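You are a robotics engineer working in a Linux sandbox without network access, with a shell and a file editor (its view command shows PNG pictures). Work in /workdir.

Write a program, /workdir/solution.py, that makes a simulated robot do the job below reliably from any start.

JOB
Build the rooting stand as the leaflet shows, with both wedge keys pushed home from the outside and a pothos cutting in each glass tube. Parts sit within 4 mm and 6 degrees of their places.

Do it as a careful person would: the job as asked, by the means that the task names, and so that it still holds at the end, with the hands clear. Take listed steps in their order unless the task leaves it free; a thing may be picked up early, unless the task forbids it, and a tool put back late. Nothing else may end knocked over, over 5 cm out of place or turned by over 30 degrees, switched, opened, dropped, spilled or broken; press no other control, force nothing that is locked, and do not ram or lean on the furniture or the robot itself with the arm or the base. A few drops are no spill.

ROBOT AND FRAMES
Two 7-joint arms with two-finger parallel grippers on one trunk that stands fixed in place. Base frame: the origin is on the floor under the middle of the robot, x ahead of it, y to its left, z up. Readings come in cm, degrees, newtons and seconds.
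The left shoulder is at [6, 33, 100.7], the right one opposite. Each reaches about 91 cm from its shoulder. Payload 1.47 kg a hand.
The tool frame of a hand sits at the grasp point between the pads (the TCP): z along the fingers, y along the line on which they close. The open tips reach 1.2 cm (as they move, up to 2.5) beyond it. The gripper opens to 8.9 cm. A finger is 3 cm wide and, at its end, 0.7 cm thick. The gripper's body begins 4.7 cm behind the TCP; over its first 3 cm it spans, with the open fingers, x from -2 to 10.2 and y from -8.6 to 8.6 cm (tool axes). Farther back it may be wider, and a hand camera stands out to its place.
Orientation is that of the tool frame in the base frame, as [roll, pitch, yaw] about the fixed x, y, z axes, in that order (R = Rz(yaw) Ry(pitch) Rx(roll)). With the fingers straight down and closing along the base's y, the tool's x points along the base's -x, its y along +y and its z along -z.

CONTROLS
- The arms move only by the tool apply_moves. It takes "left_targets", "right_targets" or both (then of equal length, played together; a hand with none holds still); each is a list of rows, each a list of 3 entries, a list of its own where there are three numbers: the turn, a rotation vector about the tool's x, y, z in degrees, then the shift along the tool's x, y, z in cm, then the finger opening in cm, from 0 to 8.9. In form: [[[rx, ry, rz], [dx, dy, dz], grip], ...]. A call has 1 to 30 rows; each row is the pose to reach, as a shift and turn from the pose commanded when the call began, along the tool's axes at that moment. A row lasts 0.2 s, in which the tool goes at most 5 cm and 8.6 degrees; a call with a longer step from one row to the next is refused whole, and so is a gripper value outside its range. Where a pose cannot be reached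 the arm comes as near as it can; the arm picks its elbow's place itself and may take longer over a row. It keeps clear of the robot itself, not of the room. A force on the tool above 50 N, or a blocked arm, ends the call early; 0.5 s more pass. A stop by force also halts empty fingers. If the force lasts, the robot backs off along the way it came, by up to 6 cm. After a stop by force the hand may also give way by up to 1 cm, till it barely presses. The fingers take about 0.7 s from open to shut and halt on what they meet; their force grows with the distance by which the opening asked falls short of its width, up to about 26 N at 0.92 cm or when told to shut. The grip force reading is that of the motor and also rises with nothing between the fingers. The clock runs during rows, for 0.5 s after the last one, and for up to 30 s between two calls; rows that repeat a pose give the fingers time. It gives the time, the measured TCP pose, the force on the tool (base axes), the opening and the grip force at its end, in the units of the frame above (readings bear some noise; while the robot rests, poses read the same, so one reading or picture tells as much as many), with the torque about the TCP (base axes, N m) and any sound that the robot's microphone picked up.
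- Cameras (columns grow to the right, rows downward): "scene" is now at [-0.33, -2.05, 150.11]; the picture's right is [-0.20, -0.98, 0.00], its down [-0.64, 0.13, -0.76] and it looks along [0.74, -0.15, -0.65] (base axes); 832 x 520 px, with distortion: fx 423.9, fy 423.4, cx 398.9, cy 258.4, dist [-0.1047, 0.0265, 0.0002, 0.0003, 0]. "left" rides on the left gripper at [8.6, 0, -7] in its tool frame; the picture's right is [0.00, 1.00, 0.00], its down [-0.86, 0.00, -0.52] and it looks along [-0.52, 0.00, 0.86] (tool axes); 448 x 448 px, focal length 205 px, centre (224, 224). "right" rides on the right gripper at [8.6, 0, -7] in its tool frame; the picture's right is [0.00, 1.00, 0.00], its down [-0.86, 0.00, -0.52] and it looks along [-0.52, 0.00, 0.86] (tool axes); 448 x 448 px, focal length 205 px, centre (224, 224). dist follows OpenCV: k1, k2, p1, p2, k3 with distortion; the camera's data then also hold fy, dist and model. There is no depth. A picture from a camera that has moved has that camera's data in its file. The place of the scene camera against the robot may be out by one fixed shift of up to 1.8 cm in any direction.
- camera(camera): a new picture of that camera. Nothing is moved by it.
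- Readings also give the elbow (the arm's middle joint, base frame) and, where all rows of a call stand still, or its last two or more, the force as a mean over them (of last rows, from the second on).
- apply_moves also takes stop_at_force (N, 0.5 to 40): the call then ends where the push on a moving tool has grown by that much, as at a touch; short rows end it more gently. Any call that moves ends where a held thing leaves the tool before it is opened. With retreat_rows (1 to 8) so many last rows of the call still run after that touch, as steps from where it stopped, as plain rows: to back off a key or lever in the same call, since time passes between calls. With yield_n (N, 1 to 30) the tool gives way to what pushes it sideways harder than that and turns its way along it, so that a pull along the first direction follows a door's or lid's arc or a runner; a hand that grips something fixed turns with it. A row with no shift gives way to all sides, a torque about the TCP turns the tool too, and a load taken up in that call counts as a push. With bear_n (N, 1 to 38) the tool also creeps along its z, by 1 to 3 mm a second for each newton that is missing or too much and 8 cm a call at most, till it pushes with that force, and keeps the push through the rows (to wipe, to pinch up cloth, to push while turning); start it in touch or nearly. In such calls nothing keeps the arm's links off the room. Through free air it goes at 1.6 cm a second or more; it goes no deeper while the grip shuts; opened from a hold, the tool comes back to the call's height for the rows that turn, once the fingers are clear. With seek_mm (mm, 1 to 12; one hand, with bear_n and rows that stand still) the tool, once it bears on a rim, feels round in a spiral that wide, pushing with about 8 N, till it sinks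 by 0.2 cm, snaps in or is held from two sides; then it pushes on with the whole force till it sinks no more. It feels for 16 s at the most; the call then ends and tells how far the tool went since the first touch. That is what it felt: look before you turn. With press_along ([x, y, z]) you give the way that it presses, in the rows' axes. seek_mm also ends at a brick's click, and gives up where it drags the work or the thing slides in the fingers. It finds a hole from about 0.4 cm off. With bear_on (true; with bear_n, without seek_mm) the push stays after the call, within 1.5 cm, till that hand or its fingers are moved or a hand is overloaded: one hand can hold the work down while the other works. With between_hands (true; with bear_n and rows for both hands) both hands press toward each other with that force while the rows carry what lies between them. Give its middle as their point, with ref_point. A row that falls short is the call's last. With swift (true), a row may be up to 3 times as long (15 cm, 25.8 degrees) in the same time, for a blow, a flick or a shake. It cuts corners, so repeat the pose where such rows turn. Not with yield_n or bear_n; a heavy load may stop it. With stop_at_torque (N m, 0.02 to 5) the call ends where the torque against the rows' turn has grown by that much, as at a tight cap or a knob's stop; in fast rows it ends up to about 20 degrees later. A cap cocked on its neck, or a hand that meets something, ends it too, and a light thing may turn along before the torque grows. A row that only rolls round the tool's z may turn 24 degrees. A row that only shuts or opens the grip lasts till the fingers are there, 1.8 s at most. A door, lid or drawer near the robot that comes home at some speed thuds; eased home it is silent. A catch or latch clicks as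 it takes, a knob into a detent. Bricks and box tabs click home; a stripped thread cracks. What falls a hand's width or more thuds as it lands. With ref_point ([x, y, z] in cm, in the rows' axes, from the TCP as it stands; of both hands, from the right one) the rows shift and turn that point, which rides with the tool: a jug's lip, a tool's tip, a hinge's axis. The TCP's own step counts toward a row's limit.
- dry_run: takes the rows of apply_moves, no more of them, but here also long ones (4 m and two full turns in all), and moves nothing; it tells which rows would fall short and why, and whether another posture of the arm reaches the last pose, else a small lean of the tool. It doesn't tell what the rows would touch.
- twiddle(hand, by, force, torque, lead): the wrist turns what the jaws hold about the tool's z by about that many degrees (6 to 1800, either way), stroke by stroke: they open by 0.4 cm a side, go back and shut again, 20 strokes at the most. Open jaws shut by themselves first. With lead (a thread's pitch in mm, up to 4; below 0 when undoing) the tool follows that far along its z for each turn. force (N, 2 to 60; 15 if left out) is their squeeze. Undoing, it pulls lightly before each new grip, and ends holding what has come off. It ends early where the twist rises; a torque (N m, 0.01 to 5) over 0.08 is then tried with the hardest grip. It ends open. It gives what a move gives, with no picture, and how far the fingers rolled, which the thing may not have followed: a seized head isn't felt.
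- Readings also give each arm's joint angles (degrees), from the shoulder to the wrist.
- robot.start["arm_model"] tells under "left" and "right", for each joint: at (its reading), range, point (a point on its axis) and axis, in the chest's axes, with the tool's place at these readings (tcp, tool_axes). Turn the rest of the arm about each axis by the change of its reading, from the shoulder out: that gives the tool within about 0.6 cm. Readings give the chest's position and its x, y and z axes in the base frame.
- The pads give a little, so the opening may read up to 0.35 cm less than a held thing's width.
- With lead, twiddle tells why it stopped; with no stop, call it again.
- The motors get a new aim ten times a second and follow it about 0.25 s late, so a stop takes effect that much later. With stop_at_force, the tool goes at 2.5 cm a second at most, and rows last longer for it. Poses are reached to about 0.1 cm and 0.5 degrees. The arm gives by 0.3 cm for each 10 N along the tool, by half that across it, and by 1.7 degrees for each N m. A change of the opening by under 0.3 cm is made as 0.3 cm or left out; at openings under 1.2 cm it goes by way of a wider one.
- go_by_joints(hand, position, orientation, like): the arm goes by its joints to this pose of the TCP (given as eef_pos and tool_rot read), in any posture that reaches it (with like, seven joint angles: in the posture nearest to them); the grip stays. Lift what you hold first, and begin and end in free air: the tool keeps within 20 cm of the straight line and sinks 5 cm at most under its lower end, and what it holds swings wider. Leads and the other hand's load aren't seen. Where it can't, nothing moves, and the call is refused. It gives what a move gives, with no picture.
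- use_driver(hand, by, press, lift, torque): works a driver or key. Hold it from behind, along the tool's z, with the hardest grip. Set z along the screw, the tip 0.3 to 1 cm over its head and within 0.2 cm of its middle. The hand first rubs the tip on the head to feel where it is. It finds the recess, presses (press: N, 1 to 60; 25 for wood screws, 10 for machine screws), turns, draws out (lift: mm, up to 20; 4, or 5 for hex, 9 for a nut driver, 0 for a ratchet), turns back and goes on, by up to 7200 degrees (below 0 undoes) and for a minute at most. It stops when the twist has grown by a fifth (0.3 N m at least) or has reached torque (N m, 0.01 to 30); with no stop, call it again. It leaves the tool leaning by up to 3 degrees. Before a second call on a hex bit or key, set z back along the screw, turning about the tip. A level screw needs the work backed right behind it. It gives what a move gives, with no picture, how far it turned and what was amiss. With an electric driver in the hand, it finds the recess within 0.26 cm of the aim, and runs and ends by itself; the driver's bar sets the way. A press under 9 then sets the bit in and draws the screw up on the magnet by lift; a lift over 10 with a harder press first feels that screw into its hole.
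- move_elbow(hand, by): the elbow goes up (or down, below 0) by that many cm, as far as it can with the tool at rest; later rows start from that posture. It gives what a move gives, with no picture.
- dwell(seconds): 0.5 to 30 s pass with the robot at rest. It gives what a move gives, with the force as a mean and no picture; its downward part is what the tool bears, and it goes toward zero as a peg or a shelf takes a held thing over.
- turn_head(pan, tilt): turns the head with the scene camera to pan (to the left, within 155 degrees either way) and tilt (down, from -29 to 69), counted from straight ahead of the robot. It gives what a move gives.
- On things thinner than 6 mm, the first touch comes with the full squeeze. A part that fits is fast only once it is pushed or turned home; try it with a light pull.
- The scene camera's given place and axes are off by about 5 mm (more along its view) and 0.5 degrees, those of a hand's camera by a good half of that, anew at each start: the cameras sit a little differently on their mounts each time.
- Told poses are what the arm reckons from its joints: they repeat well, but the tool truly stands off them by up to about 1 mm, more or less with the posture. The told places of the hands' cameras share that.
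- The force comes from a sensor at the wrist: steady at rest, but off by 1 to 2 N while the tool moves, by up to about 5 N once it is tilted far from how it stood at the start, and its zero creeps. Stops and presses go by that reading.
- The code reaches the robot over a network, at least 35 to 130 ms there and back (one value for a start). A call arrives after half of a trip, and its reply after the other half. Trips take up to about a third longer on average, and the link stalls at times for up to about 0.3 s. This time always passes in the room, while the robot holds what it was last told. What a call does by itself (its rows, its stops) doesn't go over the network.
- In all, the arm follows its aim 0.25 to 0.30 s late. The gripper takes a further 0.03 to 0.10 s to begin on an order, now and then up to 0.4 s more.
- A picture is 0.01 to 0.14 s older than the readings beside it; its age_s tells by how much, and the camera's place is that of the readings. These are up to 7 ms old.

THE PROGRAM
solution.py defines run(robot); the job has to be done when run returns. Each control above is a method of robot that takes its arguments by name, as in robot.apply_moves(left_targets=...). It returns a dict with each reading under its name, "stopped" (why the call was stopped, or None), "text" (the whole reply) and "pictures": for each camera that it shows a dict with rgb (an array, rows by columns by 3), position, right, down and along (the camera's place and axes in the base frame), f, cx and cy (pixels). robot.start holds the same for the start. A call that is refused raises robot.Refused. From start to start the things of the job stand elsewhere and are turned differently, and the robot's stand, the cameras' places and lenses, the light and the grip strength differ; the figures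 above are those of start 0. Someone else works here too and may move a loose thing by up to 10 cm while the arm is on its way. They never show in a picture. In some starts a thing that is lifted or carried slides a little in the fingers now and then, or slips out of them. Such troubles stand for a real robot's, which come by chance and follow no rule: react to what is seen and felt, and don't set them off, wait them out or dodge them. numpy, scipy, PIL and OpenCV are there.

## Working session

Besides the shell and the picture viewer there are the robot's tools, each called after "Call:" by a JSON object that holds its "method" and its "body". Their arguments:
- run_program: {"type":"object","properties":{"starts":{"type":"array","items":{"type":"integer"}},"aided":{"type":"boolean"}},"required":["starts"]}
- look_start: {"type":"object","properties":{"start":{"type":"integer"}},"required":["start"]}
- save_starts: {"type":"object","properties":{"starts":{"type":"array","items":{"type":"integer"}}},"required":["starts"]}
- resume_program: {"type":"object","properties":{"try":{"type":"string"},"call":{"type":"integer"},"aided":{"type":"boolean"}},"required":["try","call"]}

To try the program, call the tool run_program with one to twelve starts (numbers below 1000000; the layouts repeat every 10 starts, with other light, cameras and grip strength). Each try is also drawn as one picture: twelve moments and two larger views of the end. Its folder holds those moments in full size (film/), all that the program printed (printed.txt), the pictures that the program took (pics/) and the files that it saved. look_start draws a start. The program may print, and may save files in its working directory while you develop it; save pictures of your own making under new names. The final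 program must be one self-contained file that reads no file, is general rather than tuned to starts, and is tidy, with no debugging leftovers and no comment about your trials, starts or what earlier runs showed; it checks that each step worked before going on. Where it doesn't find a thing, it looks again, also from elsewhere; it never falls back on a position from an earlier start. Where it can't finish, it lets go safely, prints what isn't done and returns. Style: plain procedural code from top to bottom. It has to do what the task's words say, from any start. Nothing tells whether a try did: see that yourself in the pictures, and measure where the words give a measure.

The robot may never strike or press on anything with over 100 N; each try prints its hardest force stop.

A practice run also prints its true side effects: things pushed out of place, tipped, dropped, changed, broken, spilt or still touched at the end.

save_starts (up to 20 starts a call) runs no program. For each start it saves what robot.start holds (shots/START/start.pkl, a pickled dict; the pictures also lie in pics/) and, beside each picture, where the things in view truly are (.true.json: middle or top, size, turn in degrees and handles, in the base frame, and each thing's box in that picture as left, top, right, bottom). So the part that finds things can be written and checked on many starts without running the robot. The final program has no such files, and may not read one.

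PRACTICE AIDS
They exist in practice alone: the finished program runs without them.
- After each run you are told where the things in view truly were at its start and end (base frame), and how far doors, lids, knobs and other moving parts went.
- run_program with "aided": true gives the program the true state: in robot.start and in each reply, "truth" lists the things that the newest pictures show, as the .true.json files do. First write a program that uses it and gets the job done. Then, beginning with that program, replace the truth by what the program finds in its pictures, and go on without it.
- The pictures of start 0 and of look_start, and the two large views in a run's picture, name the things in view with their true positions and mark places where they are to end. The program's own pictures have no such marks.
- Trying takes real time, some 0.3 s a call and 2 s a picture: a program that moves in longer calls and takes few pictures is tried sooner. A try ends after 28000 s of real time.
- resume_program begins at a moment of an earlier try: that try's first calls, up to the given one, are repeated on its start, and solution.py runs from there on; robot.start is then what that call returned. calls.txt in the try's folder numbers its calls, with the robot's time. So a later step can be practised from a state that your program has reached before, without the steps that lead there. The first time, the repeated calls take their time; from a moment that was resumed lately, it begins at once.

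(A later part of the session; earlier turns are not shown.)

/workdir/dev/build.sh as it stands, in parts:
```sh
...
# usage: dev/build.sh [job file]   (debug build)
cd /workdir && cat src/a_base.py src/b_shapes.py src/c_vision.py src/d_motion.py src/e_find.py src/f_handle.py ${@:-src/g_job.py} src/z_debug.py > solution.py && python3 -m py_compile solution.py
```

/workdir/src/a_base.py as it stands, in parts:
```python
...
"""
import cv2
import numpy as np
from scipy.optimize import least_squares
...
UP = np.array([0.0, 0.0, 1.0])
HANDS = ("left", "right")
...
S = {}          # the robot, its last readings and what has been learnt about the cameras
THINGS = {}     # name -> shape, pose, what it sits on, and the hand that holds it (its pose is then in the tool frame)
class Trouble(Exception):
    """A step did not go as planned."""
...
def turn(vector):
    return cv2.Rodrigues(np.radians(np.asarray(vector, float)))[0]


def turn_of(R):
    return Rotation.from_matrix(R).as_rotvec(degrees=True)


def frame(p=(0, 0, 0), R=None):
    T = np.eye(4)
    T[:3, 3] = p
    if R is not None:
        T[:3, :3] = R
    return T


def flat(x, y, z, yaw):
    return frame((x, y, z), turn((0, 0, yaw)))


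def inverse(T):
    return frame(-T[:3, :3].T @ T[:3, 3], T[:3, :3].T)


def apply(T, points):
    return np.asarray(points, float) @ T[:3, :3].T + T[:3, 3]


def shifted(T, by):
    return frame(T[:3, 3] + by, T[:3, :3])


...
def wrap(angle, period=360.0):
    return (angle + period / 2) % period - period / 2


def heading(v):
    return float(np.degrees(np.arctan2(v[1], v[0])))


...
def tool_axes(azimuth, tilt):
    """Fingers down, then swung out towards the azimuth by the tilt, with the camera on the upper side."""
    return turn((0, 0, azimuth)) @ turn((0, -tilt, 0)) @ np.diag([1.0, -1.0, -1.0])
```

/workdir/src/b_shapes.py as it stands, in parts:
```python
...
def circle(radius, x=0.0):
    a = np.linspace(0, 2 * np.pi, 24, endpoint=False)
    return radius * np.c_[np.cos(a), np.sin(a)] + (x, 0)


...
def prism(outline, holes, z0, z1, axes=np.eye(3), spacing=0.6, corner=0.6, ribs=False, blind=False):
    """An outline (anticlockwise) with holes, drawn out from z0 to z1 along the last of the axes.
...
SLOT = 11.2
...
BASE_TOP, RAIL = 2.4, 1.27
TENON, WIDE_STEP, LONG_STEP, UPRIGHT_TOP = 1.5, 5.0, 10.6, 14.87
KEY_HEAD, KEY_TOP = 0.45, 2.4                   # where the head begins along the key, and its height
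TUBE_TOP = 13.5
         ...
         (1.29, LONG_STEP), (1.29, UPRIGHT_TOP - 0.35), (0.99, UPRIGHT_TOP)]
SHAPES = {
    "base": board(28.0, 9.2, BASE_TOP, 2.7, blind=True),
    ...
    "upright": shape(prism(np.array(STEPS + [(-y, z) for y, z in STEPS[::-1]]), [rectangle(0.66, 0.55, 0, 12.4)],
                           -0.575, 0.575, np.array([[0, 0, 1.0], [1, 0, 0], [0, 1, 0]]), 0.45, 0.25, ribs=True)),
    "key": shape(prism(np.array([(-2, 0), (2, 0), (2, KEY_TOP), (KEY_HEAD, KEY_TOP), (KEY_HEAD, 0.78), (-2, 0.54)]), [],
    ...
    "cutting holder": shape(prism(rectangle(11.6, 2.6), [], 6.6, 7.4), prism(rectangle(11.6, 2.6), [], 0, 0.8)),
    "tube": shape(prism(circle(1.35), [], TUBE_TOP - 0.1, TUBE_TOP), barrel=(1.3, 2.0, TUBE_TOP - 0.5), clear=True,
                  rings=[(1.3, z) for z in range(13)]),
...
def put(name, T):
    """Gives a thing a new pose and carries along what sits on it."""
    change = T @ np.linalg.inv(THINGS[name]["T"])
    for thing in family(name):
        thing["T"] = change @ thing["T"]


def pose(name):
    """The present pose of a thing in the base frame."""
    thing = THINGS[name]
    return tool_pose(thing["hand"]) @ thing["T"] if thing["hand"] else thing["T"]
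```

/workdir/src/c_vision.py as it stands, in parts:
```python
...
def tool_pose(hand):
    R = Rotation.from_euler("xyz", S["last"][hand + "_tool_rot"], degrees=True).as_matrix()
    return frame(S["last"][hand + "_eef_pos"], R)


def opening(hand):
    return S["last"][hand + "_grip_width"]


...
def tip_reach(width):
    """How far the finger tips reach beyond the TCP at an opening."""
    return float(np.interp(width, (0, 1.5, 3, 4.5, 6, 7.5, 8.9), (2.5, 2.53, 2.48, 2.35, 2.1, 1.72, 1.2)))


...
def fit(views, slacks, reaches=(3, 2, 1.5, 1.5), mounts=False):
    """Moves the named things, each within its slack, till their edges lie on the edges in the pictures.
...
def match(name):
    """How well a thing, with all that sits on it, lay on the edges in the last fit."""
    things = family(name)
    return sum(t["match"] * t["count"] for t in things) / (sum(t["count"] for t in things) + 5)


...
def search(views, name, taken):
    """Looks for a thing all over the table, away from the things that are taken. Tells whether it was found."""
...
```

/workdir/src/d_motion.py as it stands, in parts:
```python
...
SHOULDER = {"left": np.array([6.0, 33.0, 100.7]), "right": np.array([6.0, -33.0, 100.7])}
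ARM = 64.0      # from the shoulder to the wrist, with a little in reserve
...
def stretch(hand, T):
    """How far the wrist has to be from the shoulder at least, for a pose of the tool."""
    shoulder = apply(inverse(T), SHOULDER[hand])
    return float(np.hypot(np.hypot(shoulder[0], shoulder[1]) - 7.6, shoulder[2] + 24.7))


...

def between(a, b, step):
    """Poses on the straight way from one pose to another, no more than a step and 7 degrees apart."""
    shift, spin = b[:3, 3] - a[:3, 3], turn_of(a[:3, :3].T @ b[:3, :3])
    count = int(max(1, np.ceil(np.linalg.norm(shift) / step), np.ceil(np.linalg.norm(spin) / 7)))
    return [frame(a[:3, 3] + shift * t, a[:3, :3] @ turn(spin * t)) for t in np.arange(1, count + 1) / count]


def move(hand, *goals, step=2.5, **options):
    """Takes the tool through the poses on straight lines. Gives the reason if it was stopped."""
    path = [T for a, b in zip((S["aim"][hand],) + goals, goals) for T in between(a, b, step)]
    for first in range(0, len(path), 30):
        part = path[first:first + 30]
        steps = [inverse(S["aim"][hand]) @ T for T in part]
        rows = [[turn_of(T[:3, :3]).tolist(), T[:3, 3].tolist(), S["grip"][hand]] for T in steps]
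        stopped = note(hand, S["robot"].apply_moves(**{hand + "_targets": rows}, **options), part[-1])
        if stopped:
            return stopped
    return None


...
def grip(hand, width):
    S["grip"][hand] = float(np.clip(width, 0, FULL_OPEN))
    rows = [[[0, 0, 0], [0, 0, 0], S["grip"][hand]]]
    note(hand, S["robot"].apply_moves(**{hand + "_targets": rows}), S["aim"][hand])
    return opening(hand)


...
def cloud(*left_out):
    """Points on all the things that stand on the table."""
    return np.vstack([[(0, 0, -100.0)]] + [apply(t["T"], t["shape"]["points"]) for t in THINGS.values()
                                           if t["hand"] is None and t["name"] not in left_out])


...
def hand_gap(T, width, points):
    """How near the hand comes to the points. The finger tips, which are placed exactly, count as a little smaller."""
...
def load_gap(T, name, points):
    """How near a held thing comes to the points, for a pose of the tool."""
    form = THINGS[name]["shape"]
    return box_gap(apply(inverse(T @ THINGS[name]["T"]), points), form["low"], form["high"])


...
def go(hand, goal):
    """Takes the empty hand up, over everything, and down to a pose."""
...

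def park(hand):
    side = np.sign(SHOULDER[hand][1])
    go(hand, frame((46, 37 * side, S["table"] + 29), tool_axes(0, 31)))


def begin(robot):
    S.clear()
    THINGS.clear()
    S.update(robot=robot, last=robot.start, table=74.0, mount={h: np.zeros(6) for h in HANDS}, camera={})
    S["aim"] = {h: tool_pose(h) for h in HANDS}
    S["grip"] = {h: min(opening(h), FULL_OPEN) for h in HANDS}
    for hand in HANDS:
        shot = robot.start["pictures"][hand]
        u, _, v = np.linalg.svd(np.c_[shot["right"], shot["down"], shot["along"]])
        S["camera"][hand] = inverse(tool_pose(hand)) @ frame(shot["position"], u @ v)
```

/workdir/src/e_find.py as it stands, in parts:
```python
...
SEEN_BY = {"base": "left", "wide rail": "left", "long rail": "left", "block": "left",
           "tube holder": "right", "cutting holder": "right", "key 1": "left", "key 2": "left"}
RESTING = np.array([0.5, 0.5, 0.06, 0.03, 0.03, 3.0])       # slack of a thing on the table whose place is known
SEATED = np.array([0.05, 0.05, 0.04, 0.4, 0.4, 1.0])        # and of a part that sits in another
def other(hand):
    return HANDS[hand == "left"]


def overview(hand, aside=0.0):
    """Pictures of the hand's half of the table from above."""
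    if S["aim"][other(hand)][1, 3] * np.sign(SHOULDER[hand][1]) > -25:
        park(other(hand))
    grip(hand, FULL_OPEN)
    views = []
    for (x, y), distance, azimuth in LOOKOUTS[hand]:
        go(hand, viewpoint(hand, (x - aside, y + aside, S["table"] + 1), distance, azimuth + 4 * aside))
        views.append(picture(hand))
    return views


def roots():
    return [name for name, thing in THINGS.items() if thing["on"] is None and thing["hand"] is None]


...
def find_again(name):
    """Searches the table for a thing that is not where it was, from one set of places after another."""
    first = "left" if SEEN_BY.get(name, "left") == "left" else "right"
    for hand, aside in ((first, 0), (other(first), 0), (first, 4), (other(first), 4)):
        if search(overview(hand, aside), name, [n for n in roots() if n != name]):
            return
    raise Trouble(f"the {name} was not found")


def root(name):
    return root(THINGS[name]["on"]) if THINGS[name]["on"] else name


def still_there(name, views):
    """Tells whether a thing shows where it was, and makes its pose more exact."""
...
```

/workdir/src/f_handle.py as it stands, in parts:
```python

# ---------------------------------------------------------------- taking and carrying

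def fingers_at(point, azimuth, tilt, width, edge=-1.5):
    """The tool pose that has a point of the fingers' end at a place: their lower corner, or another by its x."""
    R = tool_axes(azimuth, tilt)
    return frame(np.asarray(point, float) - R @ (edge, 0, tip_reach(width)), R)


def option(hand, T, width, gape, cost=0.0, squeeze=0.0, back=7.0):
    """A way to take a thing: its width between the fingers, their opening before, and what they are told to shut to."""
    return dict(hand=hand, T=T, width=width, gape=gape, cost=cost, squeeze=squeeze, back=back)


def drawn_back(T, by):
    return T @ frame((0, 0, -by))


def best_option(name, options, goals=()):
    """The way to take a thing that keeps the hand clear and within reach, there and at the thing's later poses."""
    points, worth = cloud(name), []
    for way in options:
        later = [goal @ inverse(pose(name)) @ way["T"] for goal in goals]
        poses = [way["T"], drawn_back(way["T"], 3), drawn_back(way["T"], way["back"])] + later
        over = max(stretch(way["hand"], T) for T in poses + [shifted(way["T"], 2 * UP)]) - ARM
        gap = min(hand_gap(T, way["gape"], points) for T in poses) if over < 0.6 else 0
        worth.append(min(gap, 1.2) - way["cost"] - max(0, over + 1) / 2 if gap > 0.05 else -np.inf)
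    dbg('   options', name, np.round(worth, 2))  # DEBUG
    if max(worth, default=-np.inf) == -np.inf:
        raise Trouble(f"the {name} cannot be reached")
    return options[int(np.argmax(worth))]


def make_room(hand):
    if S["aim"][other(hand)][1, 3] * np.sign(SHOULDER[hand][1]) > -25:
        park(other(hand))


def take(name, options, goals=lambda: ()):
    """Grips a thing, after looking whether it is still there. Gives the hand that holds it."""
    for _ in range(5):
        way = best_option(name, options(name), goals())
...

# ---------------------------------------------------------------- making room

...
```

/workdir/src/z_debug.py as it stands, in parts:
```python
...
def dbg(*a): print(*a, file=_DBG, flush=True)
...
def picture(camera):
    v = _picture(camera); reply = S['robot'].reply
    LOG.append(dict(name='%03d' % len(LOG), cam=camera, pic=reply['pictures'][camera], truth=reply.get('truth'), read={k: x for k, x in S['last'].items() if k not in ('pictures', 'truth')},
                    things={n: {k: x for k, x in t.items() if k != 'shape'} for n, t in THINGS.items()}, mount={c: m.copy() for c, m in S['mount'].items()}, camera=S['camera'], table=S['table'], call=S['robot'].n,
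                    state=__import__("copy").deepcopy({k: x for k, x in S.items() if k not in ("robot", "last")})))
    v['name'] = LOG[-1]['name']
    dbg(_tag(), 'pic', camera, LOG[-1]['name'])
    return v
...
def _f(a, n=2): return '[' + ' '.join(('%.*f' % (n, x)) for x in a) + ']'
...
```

```bash
cd /workdir && python3 - <<'E'
s=open('src/b_shapes.py').read()
a=s.index('STEPS = '); b=s.index('SHAPES = ')
s=s[:a]+'''STEPS = [(1.28, 0), (1.28, TENON), (2.6, TENON), (2.6, WIDE_STEP), (1.78, WIDE_STEP), (1.78, LONG_STEP - 0.15),
         (1.63, LONG_STEP), (1.28, LONG_STEP), (1.28, UPRIGHT_TOP - 0.45), (1.04, UPRIGHT_TOP)]
'''+s[b:]
s=s.replace('-0.575, 0.575','-0.59, 0.59').replace('1.5, 5.0, 10.6, 14.87','1.5, 5.0, 10.58, 14.88')
s=s.replace('prism(circle(1.35), [], TUBE_TOP - 0.1, TUBE_TOP)','prism(circle(1.35), [circle(1.15)], TUBE_TOP - 0.1, TUBE_TOP)')
open('src/b_shapes.py','w').write(s)

s=open('src/d_motion.py').read()
a=s.index('def between('); b=s.index('def move(')
s=s[:a]+'''def azimuth_of(T):
    return wrap(heading(T[:3, 1]) + 90)


def between(a, b, step):
    """Poses on the straight way from one pose to another, close enough for rows. The hand swings by way of the front."""
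    swing = azimuth_of(b) - azimuth_of(a)
    swing = wrap(swing) if abs(swing) > 300 else swing
    shift, spin = b[:3, 3] - a[:3, 3], turn_of(a[:3, :3].T @ turn(-swing * UP) @ b[:3, :3])
    count = int(max(1, np.ceil(np.linalg.norm(shift) / step), np.ceil((np.linalg.norm(spin) + abs(swing)) / 7)))
    return [frame(a[:3, 3] + shift * t, turn(swing * t * UP) @ a[:3, :3] @ turn(spin * t))
            for t in np.arange(1, count + 1) / count]


'''+s[b:]
a=s.index('def park('); b=s.index('def begin(')
s=s[:a]+s[b:]
open('src/d_motion.py','w').write(s)

s=open('src/e_find.py').read()
s=s.replace('''    if S["aim"][other(hand)][1, 3] * np.sign(SHOULDER[hand][1]) > -25:
        park(other(hand))
''','''    make_room(hand)
''').replace('''RESTING = np.array([0.5, 0.5, 0.06, 0.03, 0.03, 3.0])''','''RESTING = np.array([0.3, 0.3, 0.06, 0.03, 0.03, 1.5])''')
s=s.replace('''def overview(''','''def held_by(hand):
    return next((name for name, thing in THINGS.items() if thing["hand"] == hand), None)


def park(hand):
    """Takes a hand, with what it may hold, to its own side."""
    place = np.array([47, 36 * np.sign(SHOULDER[hand][1]), S["table"] + 29])
    if held_by(hand):
        carry(held_by(hand), frame(place, S["aim"][hand][:3, :3]) @ THINGS[held_by(hand)]["T"])
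    else:
        go(hand, frame(place, tool_axes(0, 31)))


def make_room(hand):
    """Gets the other hand out of the way."""
    x, y = S["aim"][other(hand)][:2, 3]
    if x > 58 or y * np.sign(SHOULDER[hand][1]) > -27:
        park(other(hand))


def overview(''')
s=s.replace('''    for hand, aside in ((first, 0), (other(first), 0), (first, 4), (other(first), 4)):
        if search(overview(hand, aside), name, [n for n in roots() if n != name]):''','''    for hand, aside in ((first, 0), (other(first), 0), (first, 4), (other(first), 4)):
        if not held_by(hand) and search(overview(hand, aside), name, [n for n in roots() if n != name]):''')
s=s.replace('first = "left" if SEEN_BY.get(name, "left") == "left" else "right"','first = SEEN_BY.get(name, "left")')
open('src/e_find.py','w').write(s)

s=open('src/f_handle.py').read()
room=s[s.index('# ---------------------------------------------------------------- making room'):]
s='''
# ---------------------------------------------------------------- taking and carrying

def fingers_at(point, azimuth, tilt, width, edge=-1.5):
    """The tool pose that has a point of the fingers' end at a place: their lower corner, or another by its x."""
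    R = tool_axes(azimuth, tilt)
    return frame(np.asarray(point, float) - R @ (edge, 0, tip_reach(width)), R)


def option(hand, T, width, gape, cost, squeeze=0.0, back=7.0):
    """A way to take a thing: its width between the fingers, their opening before, and what they are told to shut to."""
    return dict(hand=hand, T=T, width=width, gape=gape, cost=cost, squeeze=squeeze, back=back)


def drawn_back(T, by):
    return T @ frame((0, 0, -by))


def best_option(name, options, goals=()):
    """The way to take a thing that keeps the hand clear and within reach, there and at the thing's later poses."""
    points, best, chosen = cloud(name), -np.inf, None
    for way in sorted(options, key=lambda way: way["cost"]):
        if 1.2 - way["cost"] <= best:
            break
        later = [goal @ inverse(pose(name)) @ way["T"] for goal in goals]
        poses = [way["T"], drawn_back(way["T"], 3), drawn_back(way["T"], way["back"])] + later
        over = max(stretch(way["hand"], T) for T in poses + [shifted(way["T"], 2 * UP)]) - ARM
        if over < 0.6 and all(abs(azimuth_of(T)) < 135 for T in poses):
            gap = min(hand_gap(T, way["gape"], points) for T in poses)
            worth = min(gap, 1.2) - way["cost"] - max(0, over + 1) / 2
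            if gap > 0.05 and worth > best:
                best, chosen = worth, way
    if chosen: dbg('   option', name, chosen['hand'], 'az %.0f tilt %.0f worth %.2f cost %.2f' % (azimuth_of(chosen['T']), np.degrees(np.arcsin(chosen['T'][2, 0])), best, chosen['cost']))  # DEBUG
    return chosen


def approach(name, options, goals=lambda: ()):
    """Brings the open fingers round a thing, looking on the way whether it is still there."""
    for _ in range(5):
        way = best_option(name, options(name), goals())
        if way is None:
            raise Trouble(f"the {name} cannot be reached")
        hand, hold = way["hand"], inverse(pose(name)) @ way["T"]
        make_room(hand)
        go(hand, drawn_back(way["T"], way["back"]))
        if not still_there(name, [picture(hand)]):
            find_again(root(name))
            continue
        grip(hand, way["gape"])
        T = pose(name) @ hold
        if not (move(hand, drawn_back(T, 3)) or move(hand, T, stop_at_force=5)) and still_there(name, [picture(hand)]):
            if np.linalg.norm((pose(name) @ hold - tool_pose(hand))[:3, 3]) < 0.4:
                return way, hold
        move(hand, drawn_back(T, way["back"]))
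    raise Trouble(f"the fingers could not be brought to the {name}")


def take(name, options, goals=lambda: (), rise=2.5):
    """Grips a thing and lifts it. If it slides in the fingers meanwhile, it is put back."""
    way, hold = approach(name, options, goals)
    hand, thing = way["hand"], THINGS[name]
    error = inverse(pose(name) @ hold) @ tool_pose(hand)
    if abs(grip(hand, way["squeeze"]) - way["width"] + 0.05) > 0.3:
        grip(hand, way["gape"])
        move(hand, drawn_back(S["aim"][hand], way["back"]))
        raise Trouble(f"the {name} is not between the fingers")
    error = frame(error[:3, 3] * (1, 0, 1), turn(turn_of(error[:3, :3]) * (0, 1, 0)))
    thing.update(origin=(thing["on"], pose(name)), hand=hand, on=None, T=inverse(hold @ error), way=way,
                 pivot=apply(hold, (-0.5, 0, tip_reach(way["width"]) - 1)))
    measure_held(name, [picture(hand)])  # DEBUG
    bring(name, shifted(pose(name), rise * UP), step=1.0)
    measure_held(name, [picture(hand)])
    return hand


def tool_for(name, goal):
    return goal @ inverse(THINGS[name]["T"])


def bring(name, *goals, **options):
    """Moves a held thing through poses of its own. Gives the reason if it was stopped."""
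    thing = THINGS[name]
    stopped = move(thing["hand"], *[tool_for(name, goal) for goal in goals], **options)
    if opening(thing["hand"]) < thing["way"]["width"] - 0.45 or "left the tool" in (stopped or ""):
        raise Trouble(f"the {name} slipped out of the fingers")
    return stopped


def carry(name, goal):
    """Takes the held thing to a pose, at the least height that clears everything."""
    hand, points = THINGS[name]["hand"], cloud()
    start = S["aim"][hand] @ THINGS[name]["T"]
    for level in np.arange(max(start[2, 3], goal[2, 3]), S["table"] + 30, 1.0):
        a, b = (shifted(T, (level - T[2, 3]) * UP) for T in (start, goal))
        path = between(tool_for(name, a), tool_for(name, b), 1.5)[1:-1]
        if all(hand_gap(T, opening(hand), points) > 0.9 and load_gap(T, name, points) > 1.3 for T in path):
            break
    if bring(name, a, b, goal, step=2.0):
        raise Trouble(f"the {name} could not be carried to its place")


def measure_held(name, views):
    """Finds how a held thing lies between the fingers: it may have slid down along the pads or turned on them."""
    thing, trials = THINGS[name], []
    before, across = thing["T"], abs(thing["T"][1, :3]) > 0.7
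    down = -tool_pose(thing["hand"])[2, :3]
    for slide in np.arange(0, 3.1, 0.5):
        thing["T"] = shifted(before, slide * down)
        fit(views, {name: np.r_[np.where(across, 0.06, 0.2), np.where(across, 1.5, 0.25)]}, (4, 3, 2, 1.5))
        trials.append((match(name) - 0.08 * (slide > 0), thing["T"]))
    score, thing["T"] = max(trials, key=lambda trial: trial[0])
    d = inverse(before) @ thing["T"]; dbg('   held', name, _f([t[0] for t in trials]), thing['count'], _f(apply(d, thing['pivot']) - thing['pivot']), _f(turn_of(d[:3, :3])))  # DEBUG
    return score


def let_go(name, on=None):
    """Opens the fingers and draws them back the way they came."""
    thing = THINGS[name]
    hand, way = thing["hand"], thing["way"]
    thing.update(T=pose(name), hand=None, on=on, pivot=(0, 0, 0))
    grip(hand, way["gape"])
    move(hand, drawn_back(S["aim"][hand], way["back"]), step=1.5)
    return hand


def set_down(name, goal):
    """Carries the held thing to a place on the table and leaves it there."""
    hand = THINGS[name]["hand"]
    carry(name, shifted(goal, 2.0 * UP))
    measure_held(name, [picture(hand)])
    bring(name, shifted(goal, 0.6 * UP))
    bring(name, shifted(goal, -0.1 * UP), step=0.15, stop_at_force=2.5)
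    let_go(name)
    put(name, flat(*pose(name)[:2, 3], S["table"], heading(pose(name)[:3, 0])))
    if not still_there(name, [picture(hand)]):
        find_again(name)


# ---------------------------------------------------------------- ways to take the parts

def along(T, towards):
    """The heading of a thing's length, taken the way that is nearer to a heading."""
    return towards + wrap(heading(T[:3, 0]) - towards, 180)


def rail_by_middle(name):
    T, width = pose(name), 2 * THINGS[name]["shape"]["high"][1]
    options = []
    for hand, towards in (("left", -90), ("right", 90)):
        azimuth = along(T, towards)
        for tilt, off in product((10, 15, 20, 25, 30), (0, 1, 2)):
            point = T[:3, 3] + 0.2 * UP - turn(azimuth * UP)[:, 0] * (off + np.interp(tilt, (10, 30), (1.3, 0.4)))
            options.append(option(hand, fingers_at(point, azimuth, tilt, width), width, width + 0.7,
                                  0.15 * off + 0.01 * tilt + 0.2 * (hand == "right")))
    return options


def rail_by_end(name):
    """One finger goes into the slot and the other onto the end face, for a rail that lies far out."""
    T, end = pose(name), THINGS[name]["shape"]["high"][0]
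    width, options = end - SLOT - 0.65, []
    azimuth = along(T, -90) + 90
    for (hand, side), (tilt, depth) in product(zip(HANDS, (1, -1)), ((45, 1.05), (37, 1.0), (30, 0.95), (22, 0.8))):
        middle = depth / np.tan(np.radians(2 * tilt))
        point = apply(flat(*T[:3, 3], azimuth), (-middle, side * (end - width / 2), RAIL - depth))
        options.append(option(hand, fingers_at(point, azimuth, tilt, width), width, width + 0.6,
                              1.1 - depth + 0.3 * (hand == "right")))
    return options


def upright_by_top(name):
    T = pose(name)
    point, azimuth = apply(T, (0, 0, UPRIGHT_TOP - 4.5)), along(T, -90) + 90
    return [option("left", fingers_at(point, azimuth, tilt, 1.2, 0.0), 1.2, 3.0, 0.01 * tilt, back=8.5)
            for tilt in range(10, 60, 5)]


def key_by_head(name, hands=HANDS, leans=(0, 10, 20, 30)):
    """The fingers lean from the head's side and leave the tongue free; the camera may be over either end."""
    T, options = pose(name), []
    for hand, lean, side in product(hands, leans, (1, -1)):
        point = apply(T, (0.7 - 0.03 * lean * (lean < 0) * 0, 0, 0.3 + 3 * np.sin(np.radians(max(lean, 0)))))
        grasp = fingers_at(point, heading(-side * T[:3, 0]), side * lean, 1.2, 1.5 * side)
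        options.append(option(hand, grasp, 1.2, 2.6, 0.01 * abs(lean) + 0.15 * (side < 0)))
    return options


def round_by_side(name, z, width, squeeze, tilts):
    """The fingers' lower corner is beside the axis, at a height on the thing."""
    point, line = apply(pose(name), (0, 0, z)), heading(pose(name)[:3, 0])
    return [option("right", fingers_at(point - 0.25 * turn(azimuth * UP)[:, 0], azimuth, tilt, width), width, width + 1.0,
                   0.005 * abs(azimuth) + 0.01 * abs(tilt - tilts[0]), squeeze)
            for azimuth, tilt in product(range(-30, 31, 10), tilts)]


'''+room
open('src/f_handle.py','w').write(s)
s=open('src/a_base.py').read()
s=s.replace('import cv2\n','from itertools import product\n\nimport cv2\n')
open('src/a_base.py','w').write(s)
E
```

```text
(no output)
```

```bash
cd /workdir && ls src dev runs && wc -l src/* && cat src/a_base.py src/b_shapes.py
```

```text
dev:
build.sh
dev0.py
explore_lib.py
kin.py
mont.py
rect.py
see.py
t1.py
t2.py
t_survey.py

runs:
002_start10
003_start10
004_start10
005_start20
005_start21
005_start22
006_start21
006_start22
006_start23
006_start24
006_start25
006_start26
006_start28
006_start29
007_start31
008_start31

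src:
a_base.py
b_shapes.py
c_vision.py
d_motion.py
e_find.py
f_handle.py
z_debug.py
   84 src/a_base.py
  123 src/b_shapes.py
  293 src/c_vision.py
  172 src/d_motion.py
  112 src/e_find.py
  238 src/f_handle.py
   50 src/z_debug.py
 1072 total
"""Builds the rooting stand: uprights, two rails, wedge keys, glass tubes and cuttings.

Lengths are in cm and angles in degrees. Poses are 4 x 4 matrices in the base frame.
"""
from itertools import product

import cv2
import numpy as np
from scipy.optimize import least_squares
from scipy.spatial.transform import Rotation

UP = np.array([0.0, 0.0, 1.0])
HANDS = ("left", "right")
FULL_OPEN = 8.9

S = {}          # the robot, its last readings and what has been learnt about the cameras
THINGS = {}     # name -> shape, pose, what it sits on, and the hand that holds it (its pose is then in the tool frame)


class Trouble(Exception):
    """A step did not go as planned."""


# ---------------------------------------------------------------- poses

def turn(vector):
    return cv2.Rodrigues(np.radians(np.asarray(vector, float)))[0]


def turn_of(R):
    return Rotation.from_matrix(R).as_rotvec(degrees=True)


def frame(p=(0, 0, 0), R=None):
    T = np.eye(4)
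    T[:3, 3] = p
    if R is not None:
        T[:3, :3] = R
    return T


def flat(x, y, z, yaw):
    return frame((x, y, z), turn((0, 0, yaw)))


def inverse(T):
    return frame(-T[:3, :3].T @ T[:3, 3], T[:3, :3].T)


def apply(T, points):
    return np.asarray(points, float) @ T[:3, :3].T + T[:3, 3]


def shifted(T, by):
    return frame(T[:3, 3] + by, T[:3, :3])


def nudged(T, step, about=(0, 0, 0)):
    """T after a shift and a turn (six numbers) in its own axes, round a point of its own."""
    R, about = turn(step[3:]), np.asarray(about, float)
    return T @ frame(step[:3] + about - R @ about, R)


def unit(v):
    v = np.asarray(v, float)
    return v / (np.linalg.norm(v, axis=-1, keepdims=True) + 1e-12)


def wrap(angle, period=360.0):
    return (angle + period / 2) % period - period / 2


def heading(v):
    return float(np.degrees(np.arctan2(v[1], v[0])))


def angle_between(a, b):
    return float(np.degrees(np.arccos(np.clip(unit(a) @ unit(b), -1, 1))))


def tool_axes(azimuth, tilt):
    """Fingers down, then swung out towards the azimuth by the tilt, with the camera on the upper side."""
    return turn((0, 0, azimuth)) @ turn((0, -tilt, 0)) @ np.diag([1.0, -1.0, -1.0])


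# ---------------------------------------------------------------- shapes
# Every shape is a set of prisms. Points along their edges are what is matched to the pictures.

CELL = 0.04


def rectangle(half_x, half_y, x=0.0, y=0.0):
    return np.array([(-half_x, -half_y), (half_x, -half_y), (half_x, half_y), (-half_x, half_y)]) + (x, y)


def circle(radius, x=0.0):
    a = np.linspace(0, 2 * np.pi, 24, endpoint=False)
    return radius * np.c_[np.cos(a), np.sin(a)] + (x, 0)


def ring_samples(ring, spacing, corner):
    """Points on a closed line with its direction there; lines of many corners are circles."""
    after, before = np.roll(ring, -1, 0), np.roll(ring, 1, 0)
    if len(ring) >= 24:
        return ring, unit(after - before)
    points, ways = [], []
    for a, b in zip(ring, after):
        length = np.linalg.norm(b - a)
        margin = min(corner, 0.35 * length) / length
        count = max(2, round(length / spacing))
        points += [a + (b - a) * t for t in np.linspace(margin, 1 - margin, count)]
        ways += [unit(b - a)] * count
    return np.array(points), np.array(ways)


def prism(outline, holes, z0, z1, axes=np.eye(3), spacing=0.6, corner=0.6, ribs=False, blind=False):
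    """An outline (anticlockwise) with holes, drawn out from z0 to z1 along the last of the axes.

    An edge point holds its place, its direction, the normals of its two faces and the way to its twin
    on the other side of the prism.
    """
    rows = []
    for ring, inner in [(outline, False)] + [(h[::-1], True) for h in holes]:
        points, ways = ring_samples(ring, spacing * (0.7 if inner else 1), 0.22 if inner else corner)
        for z, face in ((z1, UP), (z0, -UP))[:1 if inner and blind else 2]:
            twin = face * (z0 - z1) * (not (inner and blind))
            rows += [np.r_[p, z, w, 0, face, w[1], -w[0], 0, twin] for p, w in zip(points, ways)]
        for a, b, c in zip(np.roll(ring, 1, 0), ring, np.roll(ring, -1, 0)):
            u, v = unit(b - a), unit(c - b)
            if ribs and u[0] * v[1] - u[1] * v[0] > 0.5:
                rows += [np.r_[b, z, UP, u[1], -u[0], 0, v[1], -v[0], 0, 0, 0, 0] for z in np.linspace(z0, z1, 7)[1:-1]]
    low, high = np.min(outline, 0), np.max(outline, 0)
    mask = np.zeros(np.ceil((high - low) / CELL).astype(int)[::-1] + 1, np.uint8)
    for ring, value in [(outline, 1)] + [(h, 0) for h in holes]:
        cv2.fillPoly(mask, [np.round((ring - low) / CELL).astype(np.int32)], value)
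    return dict(edges=np.array(rows).reshape(-1, 5, 3) @ axes.T, axes=axes, mask=mask,
                low=np.r_[low, z0], high=np.r_[high, z1])


def shape(*prisms, barrel=None, clear=False, level=None, rings=()):
    """A barrel (radius, z0, z1) is a round side, whose outline depends on the eye. Clear things hide nothing.

    Rings (radius, z) mark room that the thing takes up beyond its prisms.
    """
    edges = np.vstack([p["edges"] for p in prisms])
    points = np.vstack([edges[:, 0]] + [np.c_[circle(r)[::2], np.full(12, z)] for r, z in rings])
    return dict(prisms=() if clear else prisms, edges=edges, points=points, low=points.min(0), high=points.max(0),
                barrel=barrel, level=level or points[:, 2].max())


def board(length, width, thickness, slot, blind=False):
    holes = [circle(1.42, x) for x in HOLES] + [rectangle(0.65, slot / 2, x) for x in (-SLOT, SLOT)]
    return shape(prism(rectangle(length / 2, width / 2), holes, 0, thickness, blind=blind))


HOLES = np.array([-7.2, -2.4, 2.4, 7.2])        # along the base and the rails
SLOT = 11.2
RACK_HOLES = np.array([-8.1, -2.7, 2.7, 8.1])   # along the two holders
BASE_TOP, RAIL = 2.4, 1.27
TENON, WIDE_STEP, LONG_STEP, UPRIGHT_TOP = 1.5, 5.0, 10.58, 14.88
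KEY_HEAD, KEY_TOP = 0.45, 2.4                   # where the head begins along the key, and its height
TUBE_TOP = 13.5
CORK, PLUG, STEM = 1.62, 1.2, 5.6               # the cork's cap above its seat, its plug and the stem below

STEPS = [(1.28, 0), (1.28, TENON), (2.6, TENON), (2.6, WIDE_STEP), (1.78, WIDE_STEP), (1.78, LONG_STEP - 0.15),
         (1.63, LONG_STEP), (1.28, LONG_STEP), (1.28, UPRIGHT_TOP - 0.45), (1.04, UPRIGHT_TOP)]
SHAPES = {
    "base": board(28.0, 9.2, BASE_TOP, 2.7, blind=True),
    "wide rail": board(27.0, 5.6, RAIL, 3.7),
    "long rail": board(31.2, 4.6, RAIL, 2.7),
    "upright": shape(prism(np.array(STEPS + [(-y, z) for y, z in STEPS[::-1]]), [rectangle(0.66, 0.55, 0, 12.4)],
                           -0.59, 0.59, np.array([[0, 0, 1.0], [1, 0, 0], [0, 1, 0]]), 0.45, 0.25, ribs=True)),
    "key": shape(prism(np.array([(-2, 0), (2, 0), (2, KEY_TOP), (KEY_HEAD, KEY_TOP), (KEY_HEAD, 0.78), (-2, 0.54)]), [],
                       -0.58, 0.58, np.array([[1.0, 0, 0], [0, 0, -1], [0, 1, 0]]), 0.25, 0.2, ribs=True), level=0.5),
    "block": shape(prism(rectangle(5.5, 4.0), [rectangle(0.73, 1.43, x) for x in (-2.8, 2.8)], 0, 1.8, blind=True)),
    "tube holder": shape(prism(rectangle(11.0, 2.6), [circle(1.48, x) for x in RACK_HOLES], 0, 3.0, blind=True)),
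    "cutting holder": shape(prism(rectangle(11.6, 2.6), [], 6.6, 7.4), prism(rectangle(11.6, 2.6), [], 0, 0.8)),
    "tube": shape(prism(circle(1.35), [circle(1.15)], TUBE_TOP - 0.1, TUBE_TOP), barrel=(1.3, 2.0, TUBE_TOP - 0.5), clear=True,
                  rings=[(1.3, z) for z in range(13)]),
    "cutting": shape(prism(circle(1.6), [], 0, CORK), barrel=(1.6, 0.3, CORK - 0.3),
                     rings=[(0.4, -STEM), (1.0, -PLUG), (1.0, 3), (1.8, 4), (1.8, 5), (1.7, 6), (1.5, 7.6)]),
}


def add(name, T, on=None):
    """Enters a thing; its name is that of its shape, with a number behind it where there are several."""
    THINGS[name] = dict(name=name, shape=SHAPES[name.rstrip(" 1234")], T=T, on=on, hand=None, match=0.0, count=0)
    return THINGS[name]


def family(name):
    """A thing and all that sits on it."""
    return [THINGS[name]] + [t for child in THINGS.values() if child["on"] == name for t in family(child["name"])]


def put(name, T):
    """Gives a thing a new pose and carries along what sits on it."""
    change = T @ np.linalg.inv(THINGS[name]["T"])
    for thing in family(name):
        thing["T"] = change @ thing["T"]


def pose(name):
    """The present pose of a thing in the base frame."""
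    thing = THINGS[name]
    return tool_pose(thing["hand"]) @ thing["T"] if thing["hand"] else thing["T"]
```

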